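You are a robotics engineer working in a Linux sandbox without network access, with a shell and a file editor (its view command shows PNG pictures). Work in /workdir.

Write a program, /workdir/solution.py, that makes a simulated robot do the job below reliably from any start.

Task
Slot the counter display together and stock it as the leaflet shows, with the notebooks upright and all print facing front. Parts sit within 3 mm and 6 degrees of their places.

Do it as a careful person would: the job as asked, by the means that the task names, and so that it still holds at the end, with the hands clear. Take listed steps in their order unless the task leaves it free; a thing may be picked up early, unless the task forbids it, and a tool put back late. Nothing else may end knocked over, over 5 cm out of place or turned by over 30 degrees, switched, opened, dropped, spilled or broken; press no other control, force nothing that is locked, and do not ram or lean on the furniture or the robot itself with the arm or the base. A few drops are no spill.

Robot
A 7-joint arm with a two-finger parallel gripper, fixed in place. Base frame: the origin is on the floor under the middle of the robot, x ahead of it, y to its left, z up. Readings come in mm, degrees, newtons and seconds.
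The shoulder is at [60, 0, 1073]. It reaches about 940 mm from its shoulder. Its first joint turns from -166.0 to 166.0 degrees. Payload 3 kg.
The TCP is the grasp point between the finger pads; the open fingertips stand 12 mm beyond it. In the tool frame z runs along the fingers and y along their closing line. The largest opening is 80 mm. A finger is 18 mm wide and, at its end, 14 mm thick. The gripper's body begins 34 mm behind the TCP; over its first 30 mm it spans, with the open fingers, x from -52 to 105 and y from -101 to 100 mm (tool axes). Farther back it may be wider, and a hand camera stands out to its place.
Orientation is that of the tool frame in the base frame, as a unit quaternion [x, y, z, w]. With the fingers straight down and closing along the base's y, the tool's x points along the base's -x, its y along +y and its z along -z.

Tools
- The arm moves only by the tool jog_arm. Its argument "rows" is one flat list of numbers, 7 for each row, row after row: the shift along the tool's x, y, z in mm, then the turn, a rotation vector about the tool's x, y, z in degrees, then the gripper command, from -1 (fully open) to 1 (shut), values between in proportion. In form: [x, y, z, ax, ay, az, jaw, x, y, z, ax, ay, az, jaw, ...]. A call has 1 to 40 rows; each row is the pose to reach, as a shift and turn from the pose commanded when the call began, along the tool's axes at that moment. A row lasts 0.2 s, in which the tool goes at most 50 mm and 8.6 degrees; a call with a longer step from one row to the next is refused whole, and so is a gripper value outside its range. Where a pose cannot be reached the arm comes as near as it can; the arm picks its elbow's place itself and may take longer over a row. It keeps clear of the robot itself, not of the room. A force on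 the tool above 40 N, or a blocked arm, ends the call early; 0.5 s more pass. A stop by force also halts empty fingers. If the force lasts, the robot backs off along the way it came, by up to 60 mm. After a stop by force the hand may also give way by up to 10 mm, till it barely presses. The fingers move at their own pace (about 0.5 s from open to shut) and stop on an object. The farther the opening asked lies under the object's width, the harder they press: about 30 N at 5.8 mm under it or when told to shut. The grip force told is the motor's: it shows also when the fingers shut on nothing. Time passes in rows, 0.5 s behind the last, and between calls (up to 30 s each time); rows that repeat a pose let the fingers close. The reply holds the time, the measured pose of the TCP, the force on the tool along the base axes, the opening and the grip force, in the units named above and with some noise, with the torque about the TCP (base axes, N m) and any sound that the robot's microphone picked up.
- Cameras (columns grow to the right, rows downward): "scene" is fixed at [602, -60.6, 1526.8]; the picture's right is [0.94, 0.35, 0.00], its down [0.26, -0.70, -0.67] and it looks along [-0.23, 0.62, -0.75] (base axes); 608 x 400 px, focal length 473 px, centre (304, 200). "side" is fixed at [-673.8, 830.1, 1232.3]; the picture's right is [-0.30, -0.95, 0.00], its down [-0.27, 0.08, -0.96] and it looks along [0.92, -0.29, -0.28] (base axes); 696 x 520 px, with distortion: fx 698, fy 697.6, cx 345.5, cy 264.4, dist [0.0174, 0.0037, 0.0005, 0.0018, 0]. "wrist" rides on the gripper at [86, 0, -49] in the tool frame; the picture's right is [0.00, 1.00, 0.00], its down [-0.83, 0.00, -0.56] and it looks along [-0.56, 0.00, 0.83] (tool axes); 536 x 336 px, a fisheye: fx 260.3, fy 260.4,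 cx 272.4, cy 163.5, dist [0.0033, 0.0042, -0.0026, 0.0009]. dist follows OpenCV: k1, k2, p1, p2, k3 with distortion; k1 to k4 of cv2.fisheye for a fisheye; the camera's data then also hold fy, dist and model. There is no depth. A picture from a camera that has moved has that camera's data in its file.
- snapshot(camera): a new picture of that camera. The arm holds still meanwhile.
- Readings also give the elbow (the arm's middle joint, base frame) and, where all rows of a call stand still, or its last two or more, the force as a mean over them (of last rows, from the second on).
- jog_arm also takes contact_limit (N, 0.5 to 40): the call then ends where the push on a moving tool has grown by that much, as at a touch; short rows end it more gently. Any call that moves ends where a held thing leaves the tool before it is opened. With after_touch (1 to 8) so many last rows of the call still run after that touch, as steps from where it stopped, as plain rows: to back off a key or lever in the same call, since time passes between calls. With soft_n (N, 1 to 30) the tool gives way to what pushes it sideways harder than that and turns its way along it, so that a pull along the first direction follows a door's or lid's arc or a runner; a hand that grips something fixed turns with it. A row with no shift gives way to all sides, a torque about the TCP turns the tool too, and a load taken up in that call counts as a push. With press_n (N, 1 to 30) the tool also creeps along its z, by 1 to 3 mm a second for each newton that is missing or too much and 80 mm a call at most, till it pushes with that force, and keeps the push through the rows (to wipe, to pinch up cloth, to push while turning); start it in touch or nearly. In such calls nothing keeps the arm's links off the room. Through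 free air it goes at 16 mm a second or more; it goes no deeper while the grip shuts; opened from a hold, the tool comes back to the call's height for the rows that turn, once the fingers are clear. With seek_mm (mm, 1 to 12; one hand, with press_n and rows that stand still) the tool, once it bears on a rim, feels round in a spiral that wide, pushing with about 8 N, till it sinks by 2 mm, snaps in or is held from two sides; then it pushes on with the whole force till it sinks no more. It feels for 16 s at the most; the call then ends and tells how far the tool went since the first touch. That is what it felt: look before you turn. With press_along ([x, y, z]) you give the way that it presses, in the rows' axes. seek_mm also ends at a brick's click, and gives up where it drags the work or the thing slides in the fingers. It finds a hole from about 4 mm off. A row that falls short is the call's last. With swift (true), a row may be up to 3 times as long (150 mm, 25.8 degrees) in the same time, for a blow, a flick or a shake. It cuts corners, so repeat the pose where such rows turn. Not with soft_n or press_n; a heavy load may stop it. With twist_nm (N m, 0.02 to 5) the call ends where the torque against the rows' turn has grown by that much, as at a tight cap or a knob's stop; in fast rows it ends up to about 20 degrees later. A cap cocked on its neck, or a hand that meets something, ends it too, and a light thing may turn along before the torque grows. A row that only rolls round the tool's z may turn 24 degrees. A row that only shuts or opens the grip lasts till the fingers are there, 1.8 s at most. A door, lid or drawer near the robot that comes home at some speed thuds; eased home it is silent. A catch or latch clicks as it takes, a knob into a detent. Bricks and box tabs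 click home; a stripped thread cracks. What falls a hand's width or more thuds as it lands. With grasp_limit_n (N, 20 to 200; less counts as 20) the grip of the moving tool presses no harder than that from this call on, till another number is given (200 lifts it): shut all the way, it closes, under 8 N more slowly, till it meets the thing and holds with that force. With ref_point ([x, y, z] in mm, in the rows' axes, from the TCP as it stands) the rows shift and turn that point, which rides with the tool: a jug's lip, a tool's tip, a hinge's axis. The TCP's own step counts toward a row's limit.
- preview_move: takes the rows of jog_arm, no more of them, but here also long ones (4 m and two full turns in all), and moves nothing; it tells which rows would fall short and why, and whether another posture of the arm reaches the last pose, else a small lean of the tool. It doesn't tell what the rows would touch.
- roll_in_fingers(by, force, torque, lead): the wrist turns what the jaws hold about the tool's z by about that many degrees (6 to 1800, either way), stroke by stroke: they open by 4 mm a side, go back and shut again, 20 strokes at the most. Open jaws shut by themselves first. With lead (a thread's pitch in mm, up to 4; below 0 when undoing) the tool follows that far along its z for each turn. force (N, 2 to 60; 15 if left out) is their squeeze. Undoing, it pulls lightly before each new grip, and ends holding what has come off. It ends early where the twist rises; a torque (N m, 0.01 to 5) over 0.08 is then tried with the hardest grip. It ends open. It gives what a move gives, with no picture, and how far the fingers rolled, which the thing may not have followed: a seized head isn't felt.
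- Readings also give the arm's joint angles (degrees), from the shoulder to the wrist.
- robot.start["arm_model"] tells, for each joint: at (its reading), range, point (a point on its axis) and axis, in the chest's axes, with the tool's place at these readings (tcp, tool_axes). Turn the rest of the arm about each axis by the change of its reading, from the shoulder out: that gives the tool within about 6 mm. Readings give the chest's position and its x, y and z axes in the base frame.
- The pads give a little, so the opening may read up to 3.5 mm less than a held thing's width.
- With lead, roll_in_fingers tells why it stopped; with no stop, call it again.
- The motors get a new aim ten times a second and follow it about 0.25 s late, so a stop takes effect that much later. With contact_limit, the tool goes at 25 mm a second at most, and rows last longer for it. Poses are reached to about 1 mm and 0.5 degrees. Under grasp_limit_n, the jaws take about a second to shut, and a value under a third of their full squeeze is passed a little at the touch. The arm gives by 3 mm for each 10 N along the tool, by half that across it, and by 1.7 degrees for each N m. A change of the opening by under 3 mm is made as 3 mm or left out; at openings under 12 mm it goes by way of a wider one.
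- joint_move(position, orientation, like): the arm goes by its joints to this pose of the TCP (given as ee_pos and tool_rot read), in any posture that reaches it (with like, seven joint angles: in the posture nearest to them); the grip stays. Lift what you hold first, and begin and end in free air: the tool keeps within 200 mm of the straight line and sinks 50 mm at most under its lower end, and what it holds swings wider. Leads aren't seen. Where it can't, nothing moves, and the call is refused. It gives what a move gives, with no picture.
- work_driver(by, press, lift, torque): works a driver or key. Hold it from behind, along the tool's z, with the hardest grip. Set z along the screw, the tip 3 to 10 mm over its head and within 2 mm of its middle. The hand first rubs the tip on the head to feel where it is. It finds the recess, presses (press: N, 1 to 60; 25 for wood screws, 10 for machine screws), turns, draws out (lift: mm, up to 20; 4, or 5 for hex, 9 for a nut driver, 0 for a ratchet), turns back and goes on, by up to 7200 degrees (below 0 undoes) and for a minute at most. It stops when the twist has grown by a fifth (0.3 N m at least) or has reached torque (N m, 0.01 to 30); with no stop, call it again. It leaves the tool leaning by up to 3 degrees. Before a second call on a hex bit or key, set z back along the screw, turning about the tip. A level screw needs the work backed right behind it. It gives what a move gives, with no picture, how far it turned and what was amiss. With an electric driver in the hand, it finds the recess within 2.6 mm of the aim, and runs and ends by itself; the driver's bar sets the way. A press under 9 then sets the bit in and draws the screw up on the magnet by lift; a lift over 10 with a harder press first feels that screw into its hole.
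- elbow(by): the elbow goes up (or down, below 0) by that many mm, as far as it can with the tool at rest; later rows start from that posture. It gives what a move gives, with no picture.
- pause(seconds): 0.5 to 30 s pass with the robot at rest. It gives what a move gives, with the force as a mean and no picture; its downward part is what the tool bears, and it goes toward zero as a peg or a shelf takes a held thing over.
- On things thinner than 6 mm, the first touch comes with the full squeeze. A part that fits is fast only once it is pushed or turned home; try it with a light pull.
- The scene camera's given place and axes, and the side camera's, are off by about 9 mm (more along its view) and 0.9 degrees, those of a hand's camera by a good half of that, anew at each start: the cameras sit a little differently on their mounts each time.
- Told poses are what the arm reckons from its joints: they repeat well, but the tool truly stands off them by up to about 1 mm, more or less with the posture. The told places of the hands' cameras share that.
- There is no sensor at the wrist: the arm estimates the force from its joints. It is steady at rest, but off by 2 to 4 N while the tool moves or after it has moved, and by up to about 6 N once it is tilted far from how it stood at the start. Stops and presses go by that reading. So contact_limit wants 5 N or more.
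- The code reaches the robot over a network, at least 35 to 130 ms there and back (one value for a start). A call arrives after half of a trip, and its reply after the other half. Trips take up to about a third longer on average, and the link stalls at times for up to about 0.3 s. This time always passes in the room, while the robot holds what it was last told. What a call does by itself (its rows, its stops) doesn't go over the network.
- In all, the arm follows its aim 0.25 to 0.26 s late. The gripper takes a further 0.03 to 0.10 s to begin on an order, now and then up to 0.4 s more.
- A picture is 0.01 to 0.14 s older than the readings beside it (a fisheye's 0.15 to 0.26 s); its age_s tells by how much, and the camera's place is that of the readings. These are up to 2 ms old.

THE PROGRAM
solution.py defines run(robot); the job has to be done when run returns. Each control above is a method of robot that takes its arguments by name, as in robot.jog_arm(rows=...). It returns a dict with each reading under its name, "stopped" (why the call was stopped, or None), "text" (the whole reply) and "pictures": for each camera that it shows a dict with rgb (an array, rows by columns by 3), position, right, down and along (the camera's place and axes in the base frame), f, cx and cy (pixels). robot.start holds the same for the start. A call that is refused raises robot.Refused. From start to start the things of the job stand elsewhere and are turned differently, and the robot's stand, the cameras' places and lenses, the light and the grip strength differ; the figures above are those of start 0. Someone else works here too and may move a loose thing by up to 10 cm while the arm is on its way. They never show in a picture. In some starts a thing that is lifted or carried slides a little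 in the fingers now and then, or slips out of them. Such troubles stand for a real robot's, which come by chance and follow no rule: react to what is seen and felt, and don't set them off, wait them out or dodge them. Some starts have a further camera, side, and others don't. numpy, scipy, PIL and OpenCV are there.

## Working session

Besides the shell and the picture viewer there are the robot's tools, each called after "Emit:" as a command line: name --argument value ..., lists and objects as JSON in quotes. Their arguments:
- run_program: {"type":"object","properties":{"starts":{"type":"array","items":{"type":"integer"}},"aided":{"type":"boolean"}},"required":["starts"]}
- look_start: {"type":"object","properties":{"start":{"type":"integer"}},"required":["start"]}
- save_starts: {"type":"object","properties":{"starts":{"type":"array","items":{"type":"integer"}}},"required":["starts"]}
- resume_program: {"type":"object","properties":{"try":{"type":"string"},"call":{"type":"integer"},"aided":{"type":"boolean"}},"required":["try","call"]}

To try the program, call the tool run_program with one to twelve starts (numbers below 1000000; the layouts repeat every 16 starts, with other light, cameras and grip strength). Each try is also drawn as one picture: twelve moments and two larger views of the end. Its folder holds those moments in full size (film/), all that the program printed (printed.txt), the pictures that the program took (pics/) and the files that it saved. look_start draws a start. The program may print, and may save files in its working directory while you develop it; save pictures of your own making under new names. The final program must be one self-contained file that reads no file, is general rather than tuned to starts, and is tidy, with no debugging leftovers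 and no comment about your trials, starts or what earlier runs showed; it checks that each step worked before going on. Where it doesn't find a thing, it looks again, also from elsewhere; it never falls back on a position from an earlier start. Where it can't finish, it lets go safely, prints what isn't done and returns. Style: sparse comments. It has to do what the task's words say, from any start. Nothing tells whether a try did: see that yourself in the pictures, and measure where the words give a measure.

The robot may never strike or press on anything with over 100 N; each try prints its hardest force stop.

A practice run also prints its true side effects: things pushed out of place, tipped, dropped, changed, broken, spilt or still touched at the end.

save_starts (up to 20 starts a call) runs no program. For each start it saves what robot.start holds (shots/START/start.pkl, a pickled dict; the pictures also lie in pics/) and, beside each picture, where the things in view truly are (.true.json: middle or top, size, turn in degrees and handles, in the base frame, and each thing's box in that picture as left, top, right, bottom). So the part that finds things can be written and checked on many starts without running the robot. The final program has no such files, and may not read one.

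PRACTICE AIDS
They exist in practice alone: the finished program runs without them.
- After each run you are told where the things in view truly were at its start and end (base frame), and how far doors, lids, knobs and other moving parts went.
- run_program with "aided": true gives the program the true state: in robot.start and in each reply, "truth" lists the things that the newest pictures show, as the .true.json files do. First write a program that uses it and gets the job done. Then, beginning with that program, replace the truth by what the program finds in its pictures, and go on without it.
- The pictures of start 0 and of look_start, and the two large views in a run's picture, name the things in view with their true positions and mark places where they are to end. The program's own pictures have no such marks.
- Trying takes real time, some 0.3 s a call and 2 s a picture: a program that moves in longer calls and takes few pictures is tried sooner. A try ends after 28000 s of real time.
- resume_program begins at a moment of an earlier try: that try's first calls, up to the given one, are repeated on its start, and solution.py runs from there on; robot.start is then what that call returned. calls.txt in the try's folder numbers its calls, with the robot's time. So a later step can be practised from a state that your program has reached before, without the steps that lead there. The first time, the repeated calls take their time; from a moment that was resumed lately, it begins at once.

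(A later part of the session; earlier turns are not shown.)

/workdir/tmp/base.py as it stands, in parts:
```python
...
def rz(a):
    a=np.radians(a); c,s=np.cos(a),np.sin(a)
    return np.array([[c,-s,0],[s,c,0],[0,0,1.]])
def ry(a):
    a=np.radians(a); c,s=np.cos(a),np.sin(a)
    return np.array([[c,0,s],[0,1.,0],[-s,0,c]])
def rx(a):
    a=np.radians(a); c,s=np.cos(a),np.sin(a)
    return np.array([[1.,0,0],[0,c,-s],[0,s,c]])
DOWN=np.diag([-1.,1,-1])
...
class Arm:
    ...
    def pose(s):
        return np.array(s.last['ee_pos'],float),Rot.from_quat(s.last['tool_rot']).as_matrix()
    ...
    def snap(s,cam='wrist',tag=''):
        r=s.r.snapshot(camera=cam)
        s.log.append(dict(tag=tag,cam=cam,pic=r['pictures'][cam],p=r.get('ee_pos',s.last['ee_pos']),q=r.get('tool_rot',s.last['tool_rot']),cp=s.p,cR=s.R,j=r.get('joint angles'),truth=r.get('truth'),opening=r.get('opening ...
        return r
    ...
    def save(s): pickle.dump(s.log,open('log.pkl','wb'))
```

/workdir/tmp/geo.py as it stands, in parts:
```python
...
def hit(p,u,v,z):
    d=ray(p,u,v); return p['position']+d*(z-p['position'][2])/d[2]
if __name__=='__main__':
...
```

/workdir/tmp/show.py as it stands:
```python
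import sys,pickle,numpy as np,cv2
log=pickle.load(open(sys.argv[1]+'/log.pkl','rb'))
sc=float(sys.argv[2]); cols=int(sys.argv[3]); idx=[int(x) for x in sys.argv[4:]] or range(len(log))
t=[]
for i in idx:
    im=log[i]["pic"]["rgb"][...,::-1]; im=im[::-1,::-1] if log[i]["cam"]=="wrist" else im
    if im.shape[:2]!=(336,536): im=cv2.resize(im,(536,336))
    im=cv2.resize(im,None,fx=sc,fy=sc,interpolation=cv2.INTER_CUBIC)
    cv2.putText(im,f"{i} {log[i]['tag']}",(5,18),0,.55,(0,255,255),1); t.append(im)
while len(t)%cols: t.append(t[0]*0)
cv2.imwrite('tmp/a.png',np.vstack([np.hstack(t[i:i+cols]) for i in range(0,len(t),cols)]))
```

View /workdir/tmp/a.png

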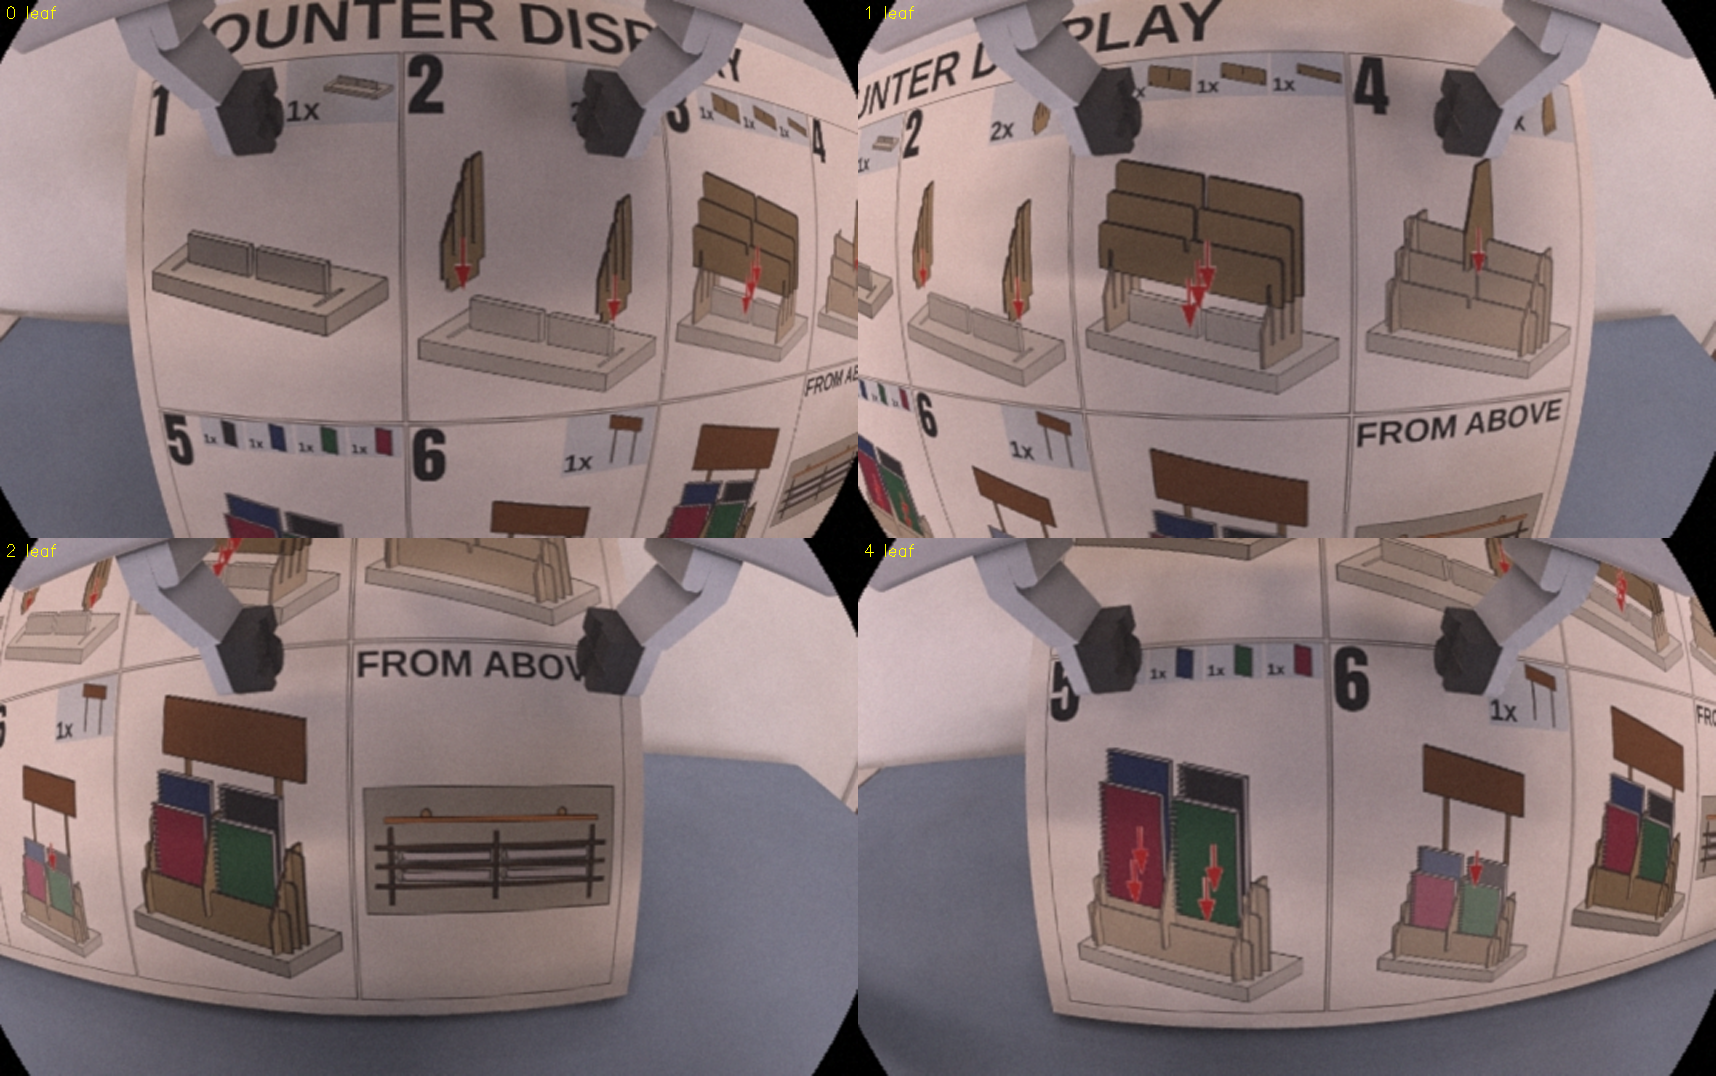

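```bash
cd /workdir; python3 tmp/show.py runs/004_start14 1.1 3 5 6 7 8 9 10 11 12 13 14 15 16
```

```text
(no output)
```

View /workdir/tmp/a.png

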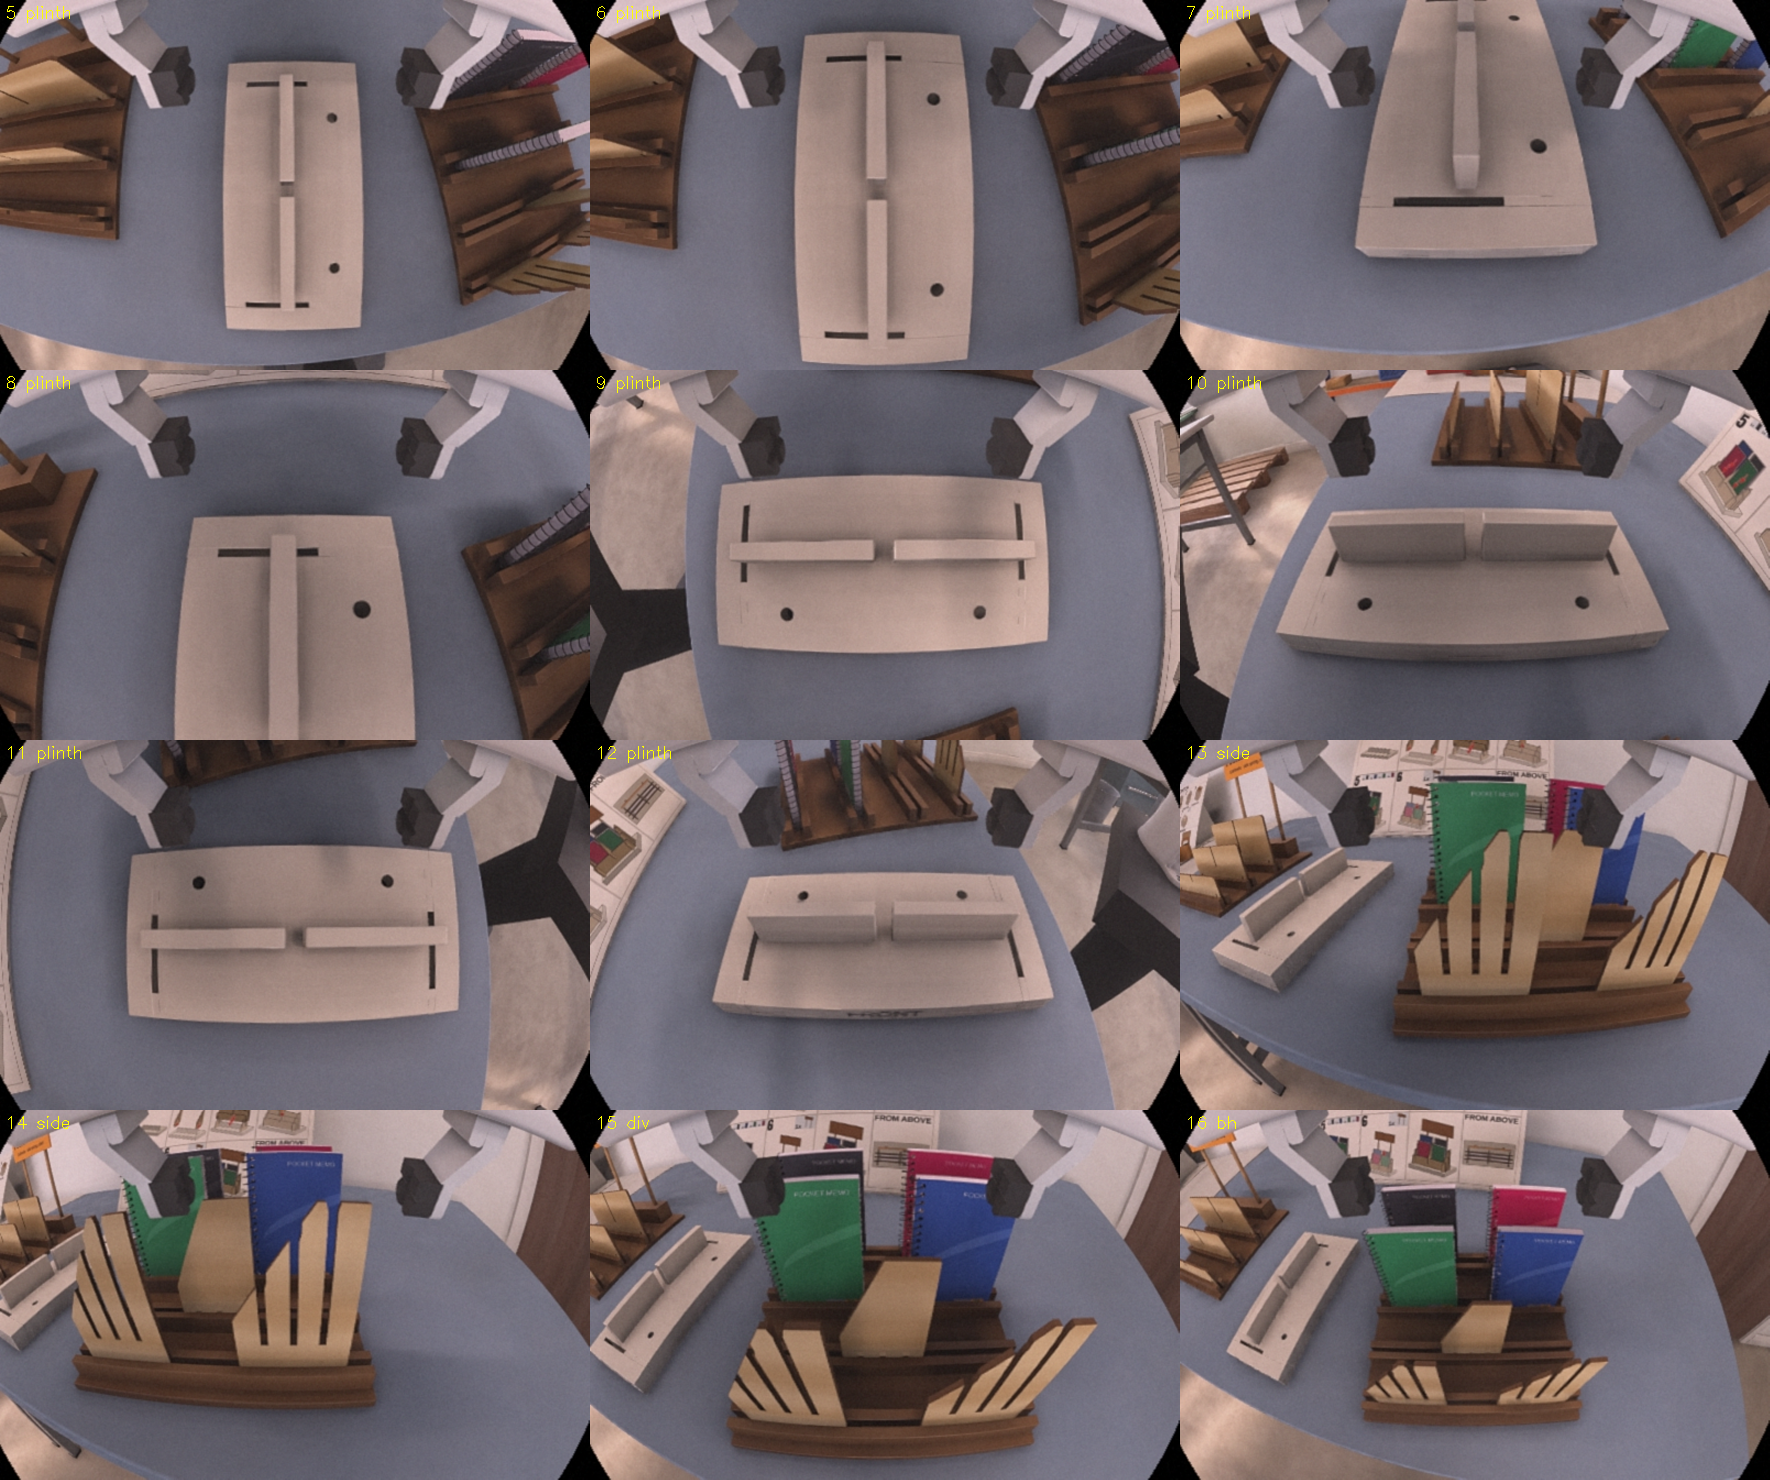

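```bash
cd /workdir; python3 tmp/show.py runs/004_start14 1.1 3 17 18 19 20 21 22 23 24 25 26 27; cp tmp/a.png tmp/b.png
```

```text
(no output)
```

View /workdir/tmp/b.png

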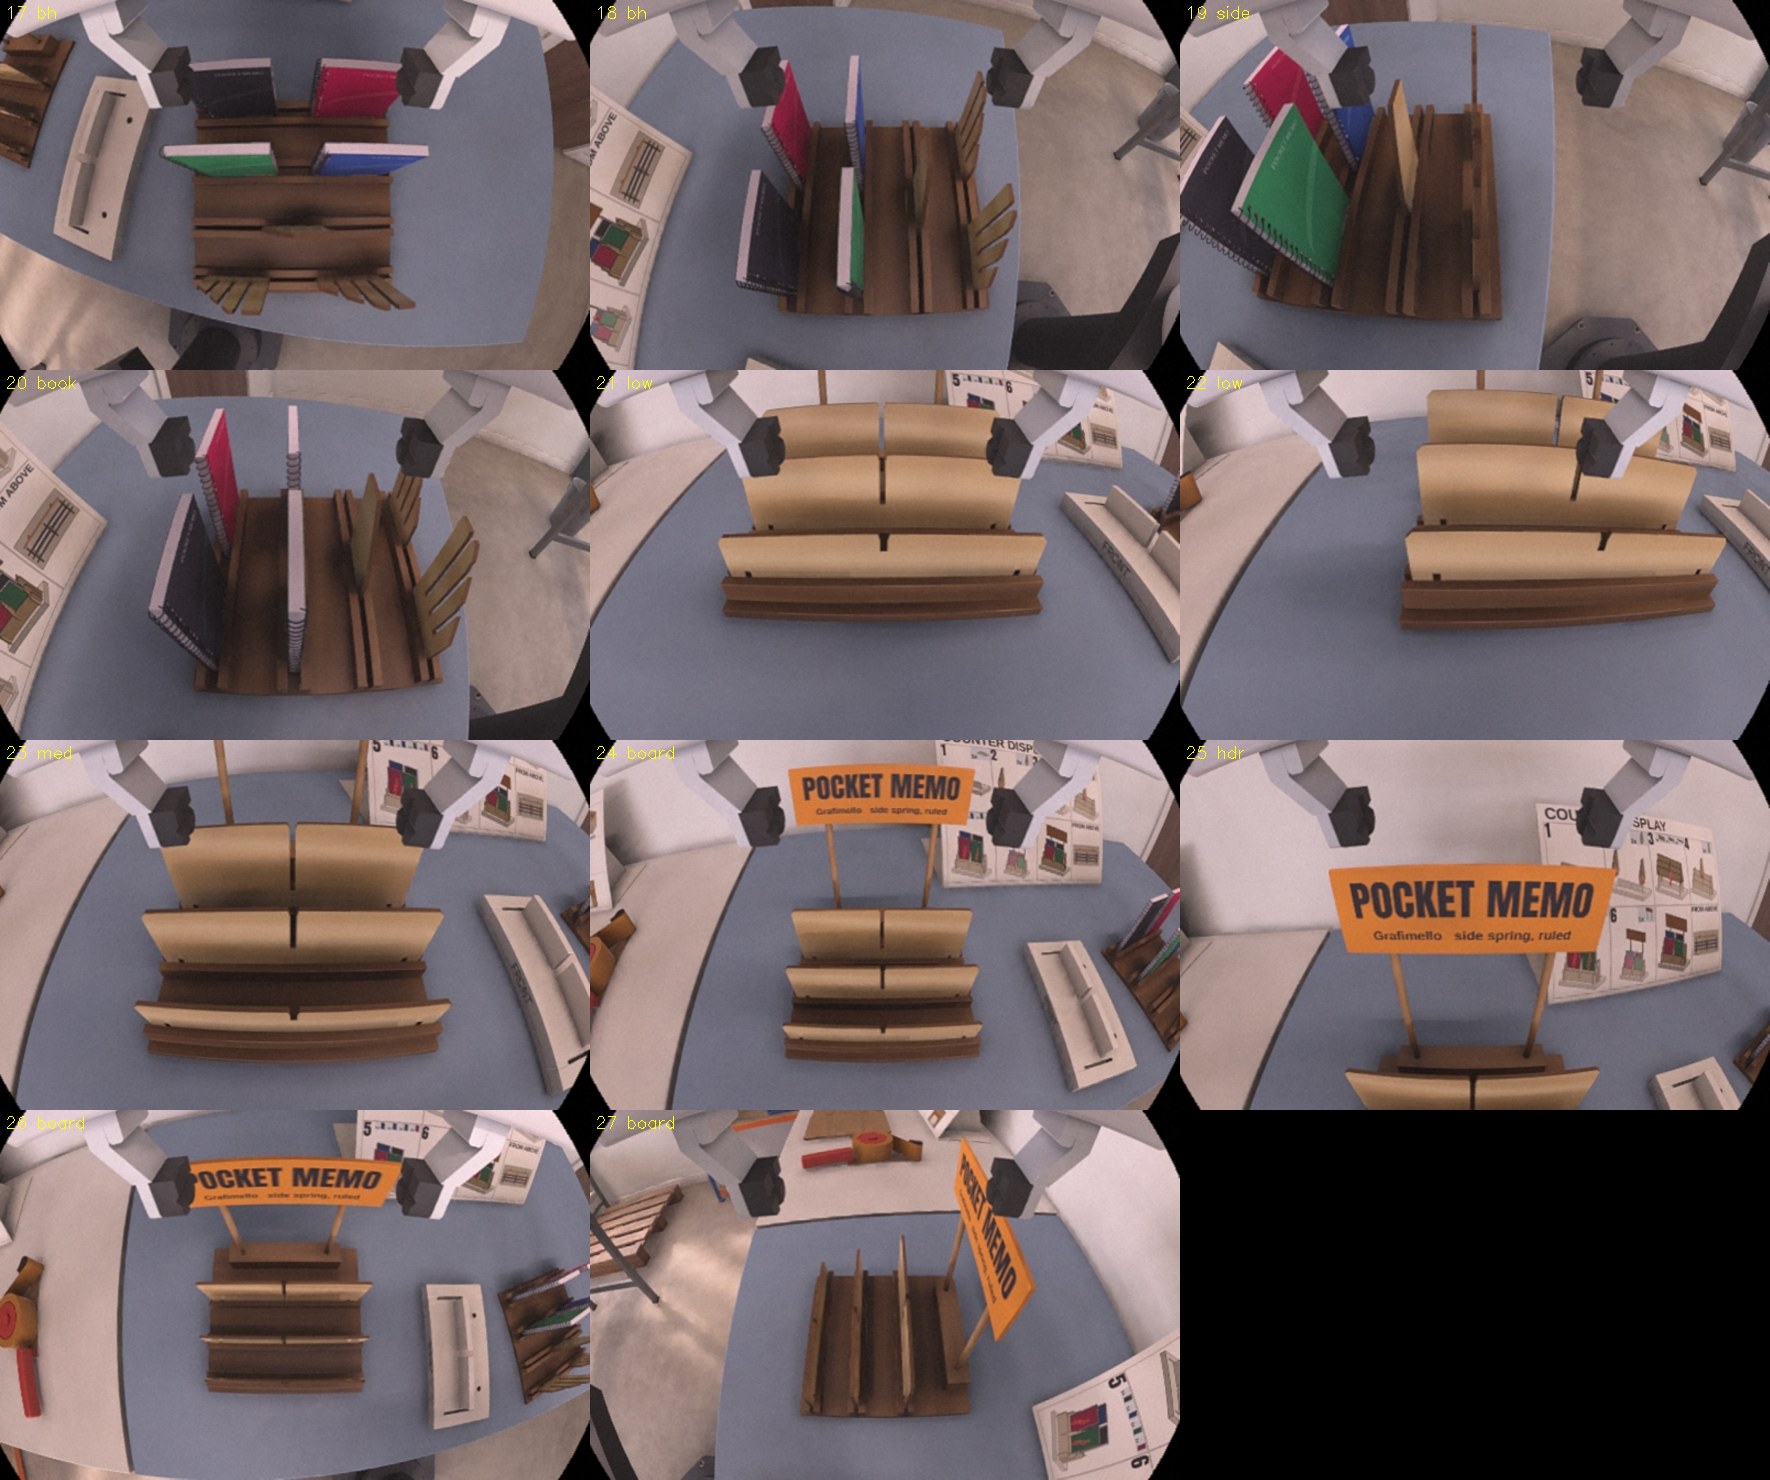

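```bash
cd /workdir; cat > tmp/cam.py <<'E'
import numpy as np, cv2, pickle
from scipy.spatial.transform import Rotation as Rot
from base import rz,ry,rx
class View:
    def __init__(s,pic):
        s.pic=pic; s.rgb=pic['rgb']; s.im=pic['rgb'].astype(np.float32)
        R=np.array([pic['right'],pic['down'],pic['along']],float).T
        u,_,vt=np.linalg.svd(R); s.R=u@vt; s.p=np.array(pic['position'],float)
        s.k=pic.get('dist'); s.f=np.array([pic['f'],pic.get('fy',pic['f'])]); s.c=np.array([pic['cx'],pic['cy']])
        s.fish=pic.get('model')=='fisheye'
    def cam(s,h):
        return s.p+s.R@h[:3], s.R@Rot.from_rotvec(np.radians(h[3:6])).as_matrix()
    def project(s,X,h=np.zeros(6)):
        p,R=s.cam(h); Y=(X-p)@R
        if s.fish:
            r=np.hypot(Y[...,0],Y[...,1])+1e-9; t=np.arctan2(r,Y[...,2]); t2=t*t; k=s.k
            g=t*(1+t2*(k[0]+t2*(k[1]+t2*(k[2]+t2*k[3]))))/r
            u=Y[...,:2]*g[...,None]
        else: u=Y[...,:2]/Y[...,2:]
        u=u*s.f+s.c
        if len(h)>6: u=(u-s.c)*(1+h[8]/100)+s.c+h[6:8]
        return u
def samp(im,uv,interp=cv2.INTER_LINEAR):
    return cv2.remap(im,uv[...,0].astype(np.float32),uv[...,1].astype(np.float32),interp,borderMode=cv2.BORDER_REPLICATE)
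def rect(v,h,o,ex,ey,xr,yr,sc=4,grid=10):
    xs=np.arange(xr[0],xr[1],1/sc); ys=np.arange(yr[1],yr[0],-1/sc)
    X=o+xs[None,:,None]*ex+ys[:,None,None]*ey
    im=samp(v.rgb,v.project(X,h),cv2.INTER_CUBIC)[...,::-1].copy()
    if grid:
        for x in range(int(np.ceil(xr[0]/grid))*grid,int(xr[1]),grid):
            for y in range(int(np.ceil(yr[0]/grid))*grid,int(yr[1]),grid):
                cv2.circle(im,(int(round((x-xr[0])*sc)),int(round((yr[1]-y)*sc))),1,(0,0,255) if x and y else (0,255,0),-1)
            if x%(2*grid)==0: cv2.putText(im,str(x),(int((x-xr[0])*sc)-8,12),0,.4,(0,255,255),1)
        for y in range(int(np.ceil(yr[0]/grid))*grid,int(yr[1]),grid):
            if y%(2*grid)==0: cv2.putText(im,str(y),(0,int((yr[1]-y)*sc)+4),0,.4,(0,255,255),1)
    return im
def edges(v,h,X,T,rad,sig=0.7):
    u=v.project(X,h); t=v.project(X+T*.5,h)-u; t/=np.linalg.norm(t,axis=1)[:,None]+1e-9
    n=np.c_[-t[:,1],t[:,0]]
    s=np.arange(-rad-3,rad+3.01,.25)
    P=sum(samp(v.im,u[:,None]+s[None,:,None]*n[:,None]+a*t[:,None],cv2.INTER_CUBIC) for a in(-1,0,1))/3
    from scipy.ndimage import gaussian_filter1d
    G=np.linalg.norm(gaussian_filter1d(P,sig*4,axis=1,order=1),axis=2)*4
    G=G[:,11:-11]; s=s[11:-11]
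    i=np.argmax(G[:,1:-1],1)+1; r=np.arange(len(i))
    a,b,c=G[r,i-1],G[r,i],G[r,i+1]
    ok=(b>=a)&(b>=c)&(b>4)&(u[:,0]>6)&(u[:,0]<v.im.shape[1]-6)&(u[:,1]>6)&(u[:,1]<v.im.shape[0]-6)
    d=s[i]+.25*.5*(a-c)/np.minimum(a-2*b+c,-1e-6)
    return u+d[:,None]*n,n,ok,b
def load(d): return pickle.load(open(d+'/log.pkl','rb'))
E
cat > tmp/c.py <<'E'
from cam import *
L=load('../runs/004_start14'); R=rz(-139); o=np.array([322,447,760.])
ims=[rect(View(L[i]['pic']),np.zeros(6),o,R[:,0],R[:,1],(-125,125),(-65,65),3) for i in (5,6,9,10,11,12)]
cv2.imwrite('a.png',np.vstack([np.hstack(ims[i:i+2]) for i in (0,2,4)]))
E
cd tmp; python3 c.py
```

```text
(no output)
```

View /workdir/tmp/a.png

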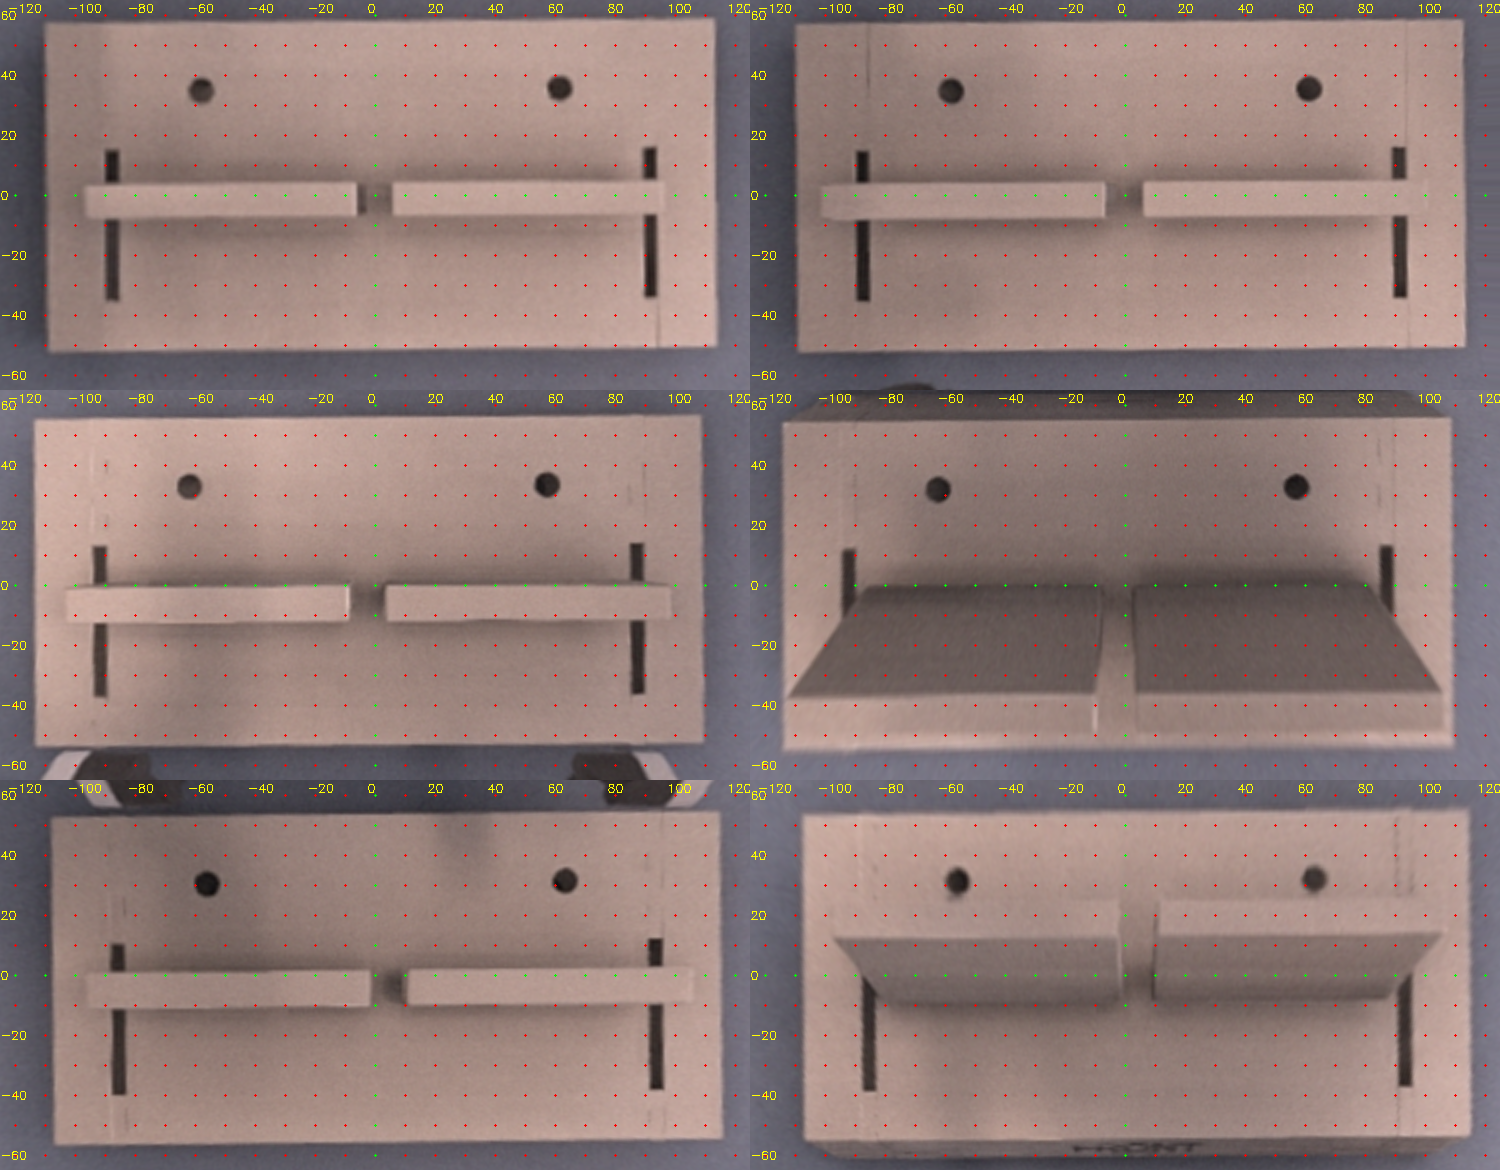

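```bash
cd /workdir/tmp; cat > d.py <<'E'
from cam import *
from scipy.optimize import least_squares
L=load('../runs/004_start14'); ids=[5,6,7,8,9,10,11,12]
V=[View(L[i]['pic']) for i in ids]
D0=dict(a=112,b=55,top=20,sx0=87.6,sx1=92.4,sy0=-38,sy1=12,hx=60,hy=32,hr=4,ry0=-8,ry1=2,rx0=5,rx1=84,rz=52)
names=list(D0)
def model(D):
    X=[];T=[];tag=[]
    def seg(a,b,n,t,m=.12):
        a=np.array(a,float);b=np.array(b,float)
        for f in np.linspace(m,1-m,n): X.append(a+(b-a)*f);T.append((b-a)/np.linalg.norm(b-a));tag.append(t)
    z=D['top']
    for s in(-1,1):
        seg([s*D['a'],-D['b'],z],[s*D['a'],D['b'],z],14,'out',.05)
        seg([-D['a'],s*D['b'],z],[D['a'],s*D['b'],z],24,'out',.03)
        for x in(D['sx0'],D['sx1']): seg([s*x,D['sy0'],z],[s*x,D['sy1'],z],14,'slot',.05)
        for y in(D['sy0'],D['sy1']): seg([s*D['sx0'],y,z],[s*D['sx1'],y,z],2,'slot',.45)
        for t in np.arange(10)*np.pi/5:
            X.append([s*D['hx']+D['hr']*np.cos(t),D['hy']+D['hr']*np.sin(t),z]);T.append([-np.sin(t),np.cos(t),0]);tag.append('hole')
        for y in(D['ry0'],D['ry1']): seg([s*D['rx0'],y,D['rz']],[s*D['rx1'],y,D['rz']],10,'rib')
        for x in(D['rx0'],D['rx1']): seg([s*x,D['ry0'],D['rz']],[s*x,D['ry1'],D['rz']],3,'rib',.3)
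    return np.array(X),np.array(T),np.array(tag)
def hidden(X,c,boxes):
    hid=np.zeros(len(X),bool); d=c-X
    for lo,hi in boxes:
        t0=(np.array(lo)-X)/d;t1=(np.array(hi)-X)/d
        a=np.minimum(t0,t1).max(1);b=np.maximum(t0,t1).min(1)
        hid|=(b>np.maximum(a,0.02))
    return hid
def unpack(x,free):
    D=dict(D0); 
    for n,v in zip(free,x[12:]): D[n]=v
    return D
def world(x,X): return X@rz(x[2]).T+[x[0],x[1],740]
def fit(x,free,rad,intr=False,pv=None):
    X,T,tag=model(unpack(x,free)); obs=[]
    for v in V:
        c=(v.cam(x[3:9])[0]-[x[0],x[1],740])@rz(x[2])
        u,n,ok,b=edges(v,x[3:12],world(x,X),T@rz(x[2]).T,rad)
        ok&=(~hidden(X,c,[([-86,-10,0],[86,4,54])]))|(tag=='rib')
        if rad>2.5: ok&=tag=='out'
        obs.append((u,n,ok))
    def res(x):
        X=world(x,model(unpack(x,free))[0])
        return np.concatenate([(((v.project(X,x[3:12])-u)*n).sum(1))[ok] for v,(u,n,ok) in zip(V,obs)]+[x[9:12]*(.01 if intr else 100)])
    r=least_squares(res,x,loss='cauchy',f_scale=max(.3,rad/5)); 
    print(rad,np.round(r.x[:12],2),{n:round(float(v),2) for n,v in zip(free,r.x[12:])},'med',np.median(np.abs(r.fun)).round(3))
    return r.x,obs
x=np.r_[322,447,-139,np.zeros(9)]
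for rad in(8,4,2): x,_=fit(x,[],rad)
x=np.r_[x,[D0[n] for n in names]]
for rad in(2,1.5,1.5): x,obs=fit(x,names,rad)
np.save('h14.npy',x[:12])
x2,obs=fit(x,names,1.5,True)
# per-view residual pose
X=model(unpack(x,names))[0]
for v,(u,n,ok) in zip(V,obs):
    r=least_squares(lambda d:(((v.project(world(x,X)+d,x[3:12])-u)*n).sum(1))[ok],np.zeros(3),loss='cauchy',f_scale=.3)
    print(np.round(r.x,2),np.median(np.abs(r.fun)).round(3))
E
python3 d.py
```

```text
8 [ 3.2162e+02  4.4618e+02 -1.3874e+02  2.7900e+00  2.2000e-01 -1.0200e+00
 -1.7000e-01  5.0000e-02  1.4000e-01 -0.0000e+00  0.0000e+00  0.0000e+00] {} med 0.219
4 [ 3.2165e+02  4.4616e+02 -1.3872e+02  2.7000e+00  2.9000e-01 -1.0300e+00
 -1.5000e-01  7.0000e-02  1.2000e-01 -0.0000e+00 -0.0000e+00  0.0000e+00] {} med 0.216
2 [ 3.2159e+02  4.4625e+02 -1.3868e+02  2.7700e+00  5.0000e-01 -8.8000e-01
 -1.3000e-01  7.0000e-02  8.0000e-02 -0.0000e+00  0.0000e+00  0.0000e+00] {} med 0.263
2 [ 3.2163e+02  4.4619e+02 -1.3871e+02  2.8800e+00  1.2400e+00 -2.5300e+00
  1.0000e-02  3.0000e-02  1.1000e-01  0.0000e+00  0.0000e+00 -0.0000e+00] {'a': 112.2, 'b': 55.04, 'top': 21.36, 'sx0': 87.93, 'sx1': 92.48, 'sy0': -38.33, 'sy1': 12.26, 'hx': 60.11, 'hy': 32.01, 'hr': 4.17, 'ry0': -9.24, 'ry1': 0.6, 'rx0': 5.13, 'rx1': 83.91, 'rz': 51.67} med 0.142
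1.5 [ 3.2164e+02  4.4620e+02 -1.3871e+02  2.8300e+00  1.3900e+00 -2.6100e+00
  4.0000e-02  5.0000e-02  1.2000e-01  0.0000e+00  0.0000e+00 -0.0000e+00] {'a': 112.19, 'b': 55.03, 'top': 21.46, 'sx0': 87.93, 'sx1': 92.47, 'sy0': -38.32, 'sy1': 12.26, 'hx': 60.1, 'hy': 32.0, 'hr': 4.17, 'ry0': -9.4, 'ry1': 0.37, 'rx0': 5.1, 'rx1': 83.76, 'rz': 51.51} med 0.148
1.5 [ 3.2164e+02  4.4620e+02 -1.3871e+02  2.8300e+00  1.3800e+00 -2.6100e+00
  4.0000e-02  5.0000e-02  1.2000e-01  0.0000e+00  0.0000e+00 -0.0000e+00] {'a': 112.18, 'b': 55.03, 'top': 21.46, 'sx0': 87.93, 'sx1': 92.47, 'sy0': -38.32, 'sy1': 12.26, 'hx': 60.1, 'hy': 32.0, 'hr': 4.17, 'ry0': -9.4, 'ry1': 0.36, 'rx0': 5.11, 'rx1': 83.74, 'rz': 51.51} med 0.147
1.5 [ 3.2164e+02  4.4620e+02 -1.3872e+02  2.8300e+00  1.4500e+00 -1.9700e+00
 -7.0000e-02  4.0000e-02  1.3000e-01 -3.0000e-02  5.8000e-01 -3.3000e-01] {'a': 112.2, 'b': 55.01, 'top': 21.5, 'sx0': 87.92, 'sx1': 92.46, 'sy0': -38.31, 'sy1': 12.27, 'hx': 60.09, 'hy': 31.99, 'hr': 4.17, 'ry0': -9.39, 'ry1': 0.36, 'rx0': 5.1, 'rx1': 83.74, 'rz': 51.51} med 0.149
[ 0.03 -0.08 -0.02] 0.113
[0.03 0.05 0.02] 0.116
[-0.03  0.01 -0.02] 0.153
[ 0.02  0.02 -0.09] 0.096
[-0.02  0.02 -0.05] 0.139
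[ 0.41 -0.13  0.46] 0.124
[-0.09  0.01  0.04] 0.148
[ 0.25 -0.1  -0.19] 0.112
```

```bash
cd /workdir/tmp; cat > c.py <<'E'
from cam import *
L=load('../runs/004_start14'); h=np.load('h14.npy')[3:9]; h[1]+=.3;h[2]-=.45
R=rz(-34); ez=np.array([0,0,1.])
ims=[]
for i,c,xr in [(13,(404,233),(-45,45)),(14,(500,168),(-45,45)),(15,(482,246),(-45,45))]:
    o=np.r_[c,748]-2*R[:,1]
    ims.append(rect(View(L[i]['pic']),h,o,R[:,0],ez,xr,(-10,130),6))
cv2.imwrite('a.png',np.hstack(ims))
R=rz(-50); ims=[]
for i,c,zr in [(21,(124,641),(0,56)),(21,(166,676),(0,82)),(23,(212,715),(0,108))]:
    o=np.r_[c,748]-2*R[:,1]
    ims.append(rect(View(L[i]['pic']),h,o,R[:,0],ez,(-120,120),zr,5))
cv2.imwrite('b.png',np.vstack(ims))
E
python3 c.py
```

```text
(no output)
```

View /workdir/tmp/a.png

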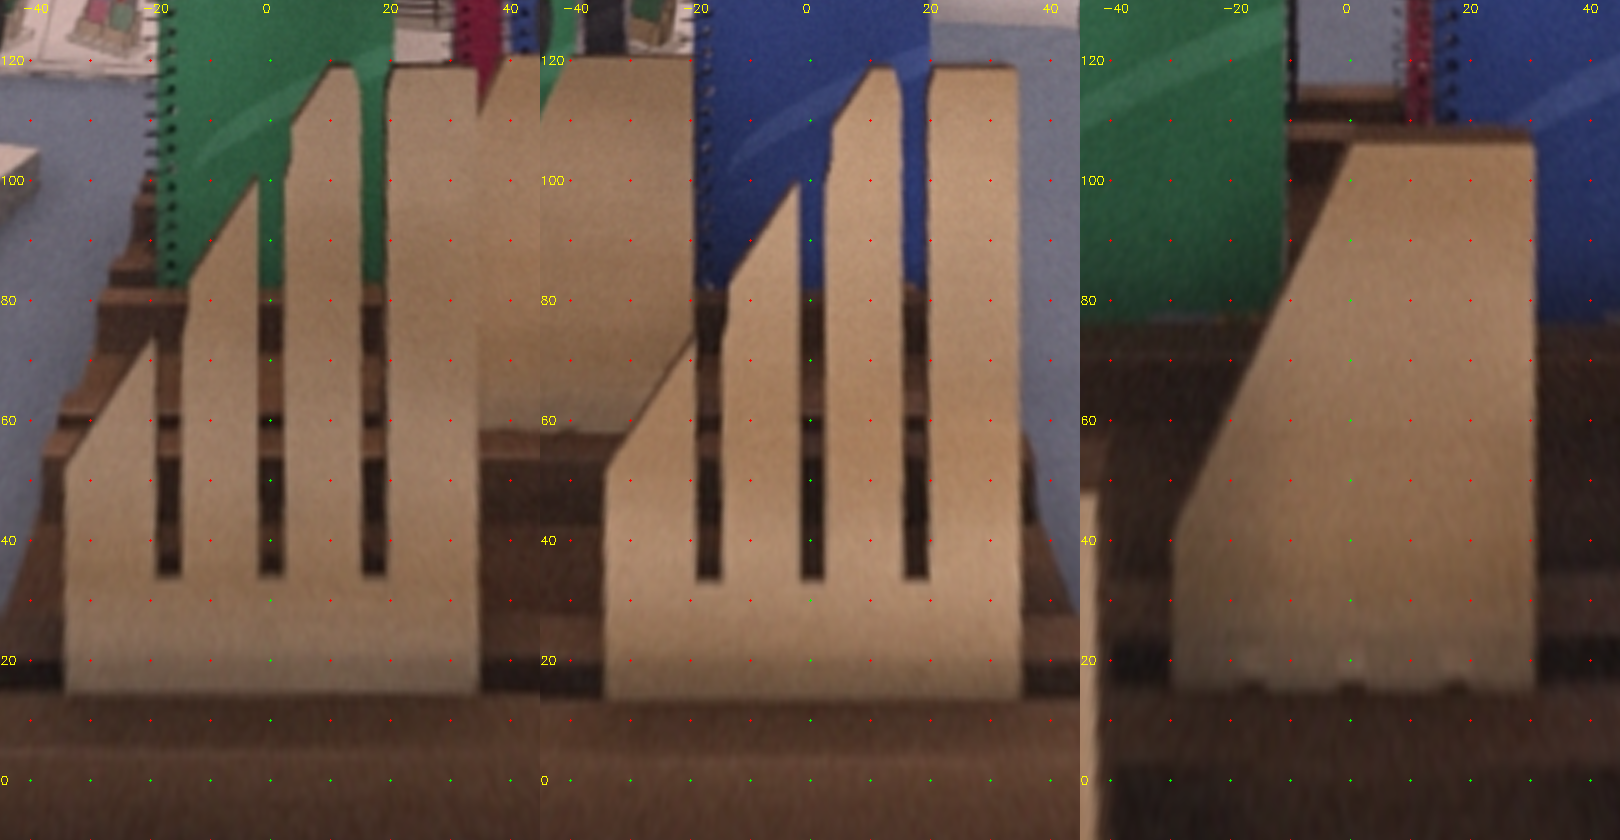

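View /workdir/tmp/b.png

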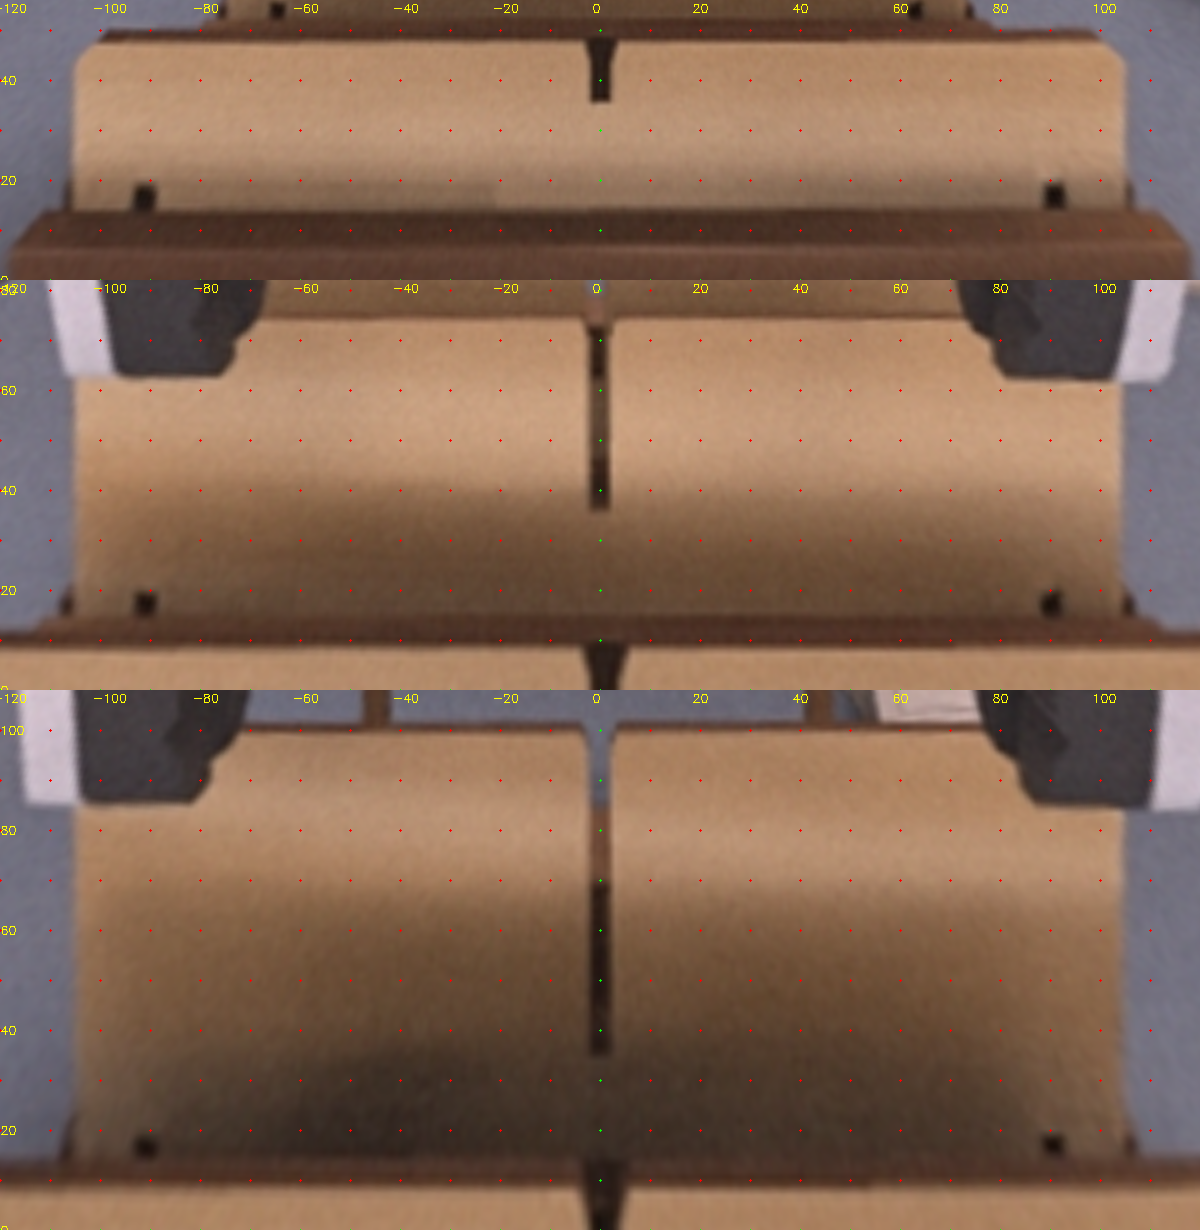

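```bash
cd /workdir; cat >> tmp/base.py <<'E'

def ori(yaw,pitch=0,roll=0): return rz(yaw)@rx(roll)@ry(-pitch)@DOWN
class Arm2(Arm):
    def __init__(s,robot):
        Arm.__init__(s,robot); s.a=np.zeros(3); s.R=ori(0)
    def to(s,p=None,a=None,mm=None,v=45,w=8,hold=1,**kw):
        p=s.p if p is None else np.array(p,float); a=s.a if a is None else np.r_[a,0,0][:3].astype(float)
        if mm is not None: s.jaw=1-mm/40
        n=int(max(1,np.ceil(np.linalg.norm(p-s.p)/v),np.ceil(np.linalg.norm(a-s.a)/w)))
        way=[(s.p+(p-s.p)*i/n,s.a+(a-s.a)*i/n) for i in list(range(1,n+1))+[n]*hold]
        m=20 if np.linalg.norm(a-s.a)>150 else 40
        for k in range(0,len(way),m):
            rows=[]
            for q,b in way[k:k+m]:
                rows+=list(s.R.T@(q-s.p))+list(np.degrees(Rot.from_matrix(s.R.T@ori(*b)).as_rotvec()))+[s.jaw]
            s.last=s.r.jog_arm(rows=[float(x) for x in rows],**kw)
            if s.last['stopped'] or 'out of reach' in s.last['text']:
                print('STOP',repr(s.last['stopped']),s.last['text']); s.p,s.R=s.pose(); s.a=b; return s.last
            s.p,s.a,s.R=q,b,ori(*b)
        return s.last
    def say(s,tag):
        L=s.last; print(tag,np.round(s.pose()[0]-s.p,1),'F',L['wrist_force'],'open',L['opening'],L['grasp_force'],L['joint angles'])
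E
python3 - <<'E'
import pickle
p=pickle.load(open('/workdir/shots/1/start.pkl','rb'))['pictures']['scene'];print({k:v for k,v in p.items() if k!='rgb'}); print(p['position']+400*p['along'])
E
cat tmp/base.py > solution.py; cat >> solution.py <<'E'
def run(robot):
    a=Arm2(robot)
    sc=robot.start['pictures']['scene']; al=sc['along']; S=sc['position']+430*al
    ya=np.degrees(np.arctan2(al[1],al[0]))-90
    print(S,ya)
    a.to([400,250,1100]); a.to(S,ya); a.snap('scene','hand'); a.snap('wrist','open')
    a.to(mm=0,hold=4); a.say('shut'); a.snap('wrist','shut')
    a.to(S,ya+90); a.snap('scene','hand')
    a.to(S,[ya,0,-35],mm=24); a.snap('scene','hand'); a.snap('wrist','24')
    for name,c,yaw,gx,gz,up in [('side',(495,183),-54,20,856,70),('div',(573,168),-54,15,846,70),('book',(589,250),-54,0,866,70),('low',(119,580),-56,-20,792,40),('tall',(215,645),-56,-20,840,60),('hdr',(265,679),-56,-40,984,150)]:
        g=np.r_[c,gz]+rz(yaw)@[gx,0,0]
        if name in('low','tall','hdr'): yaw+=180; g=np.r_[c,gz]+rz(yaw)@[gx,0,0]
        z=1130 if name=='hdr' else 1060
        a.to(np.r_[g[:2],z],yaw,mm=24); a.to(g+[0,0,30]); a.to(g,v=10,contact_limit=8); a.say(name+' at')
        a.to(mm=0,hold=3); a.say('shut'); a.snap('wrist',name)
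        a.to(g+[0,0,40],v=10); a.say('lift'); a.to(np.r_[g[:2],z])
        a.to([400,300,z+60])
        a.to(S+[0,0,up],[ya,0,-25 if name!='hdr' else -10]); a.say('show'); a.snap('scene',name); r=a.snap('wrist',name)
        a.to([400,300,z+60],ya)
        a.to(np.r_[g[:2],z],yaw); a.to(g+[0,0,40]); a.to(g,v=5,contact_limit=10); a.say('back')
        a.to(mm=24,hold=3); a.to(np.r_[g[:2],z])
    a.save()
E
```

```text
{'position': array([ 654.4, -315.7, 1383.8]), 'right': array([0.9302, 0.367 , 0.    ]), 'down': array([ 0.2201, -0.5579, -0.8002]), 'along': array([-0.2937,  0.7444, -0.5997]), 'f': 499.0, 'cx': 304.0, 'cy': 200.0, 'age_s': 0.037}
[ 536.92  -17.94 1143.92]
```

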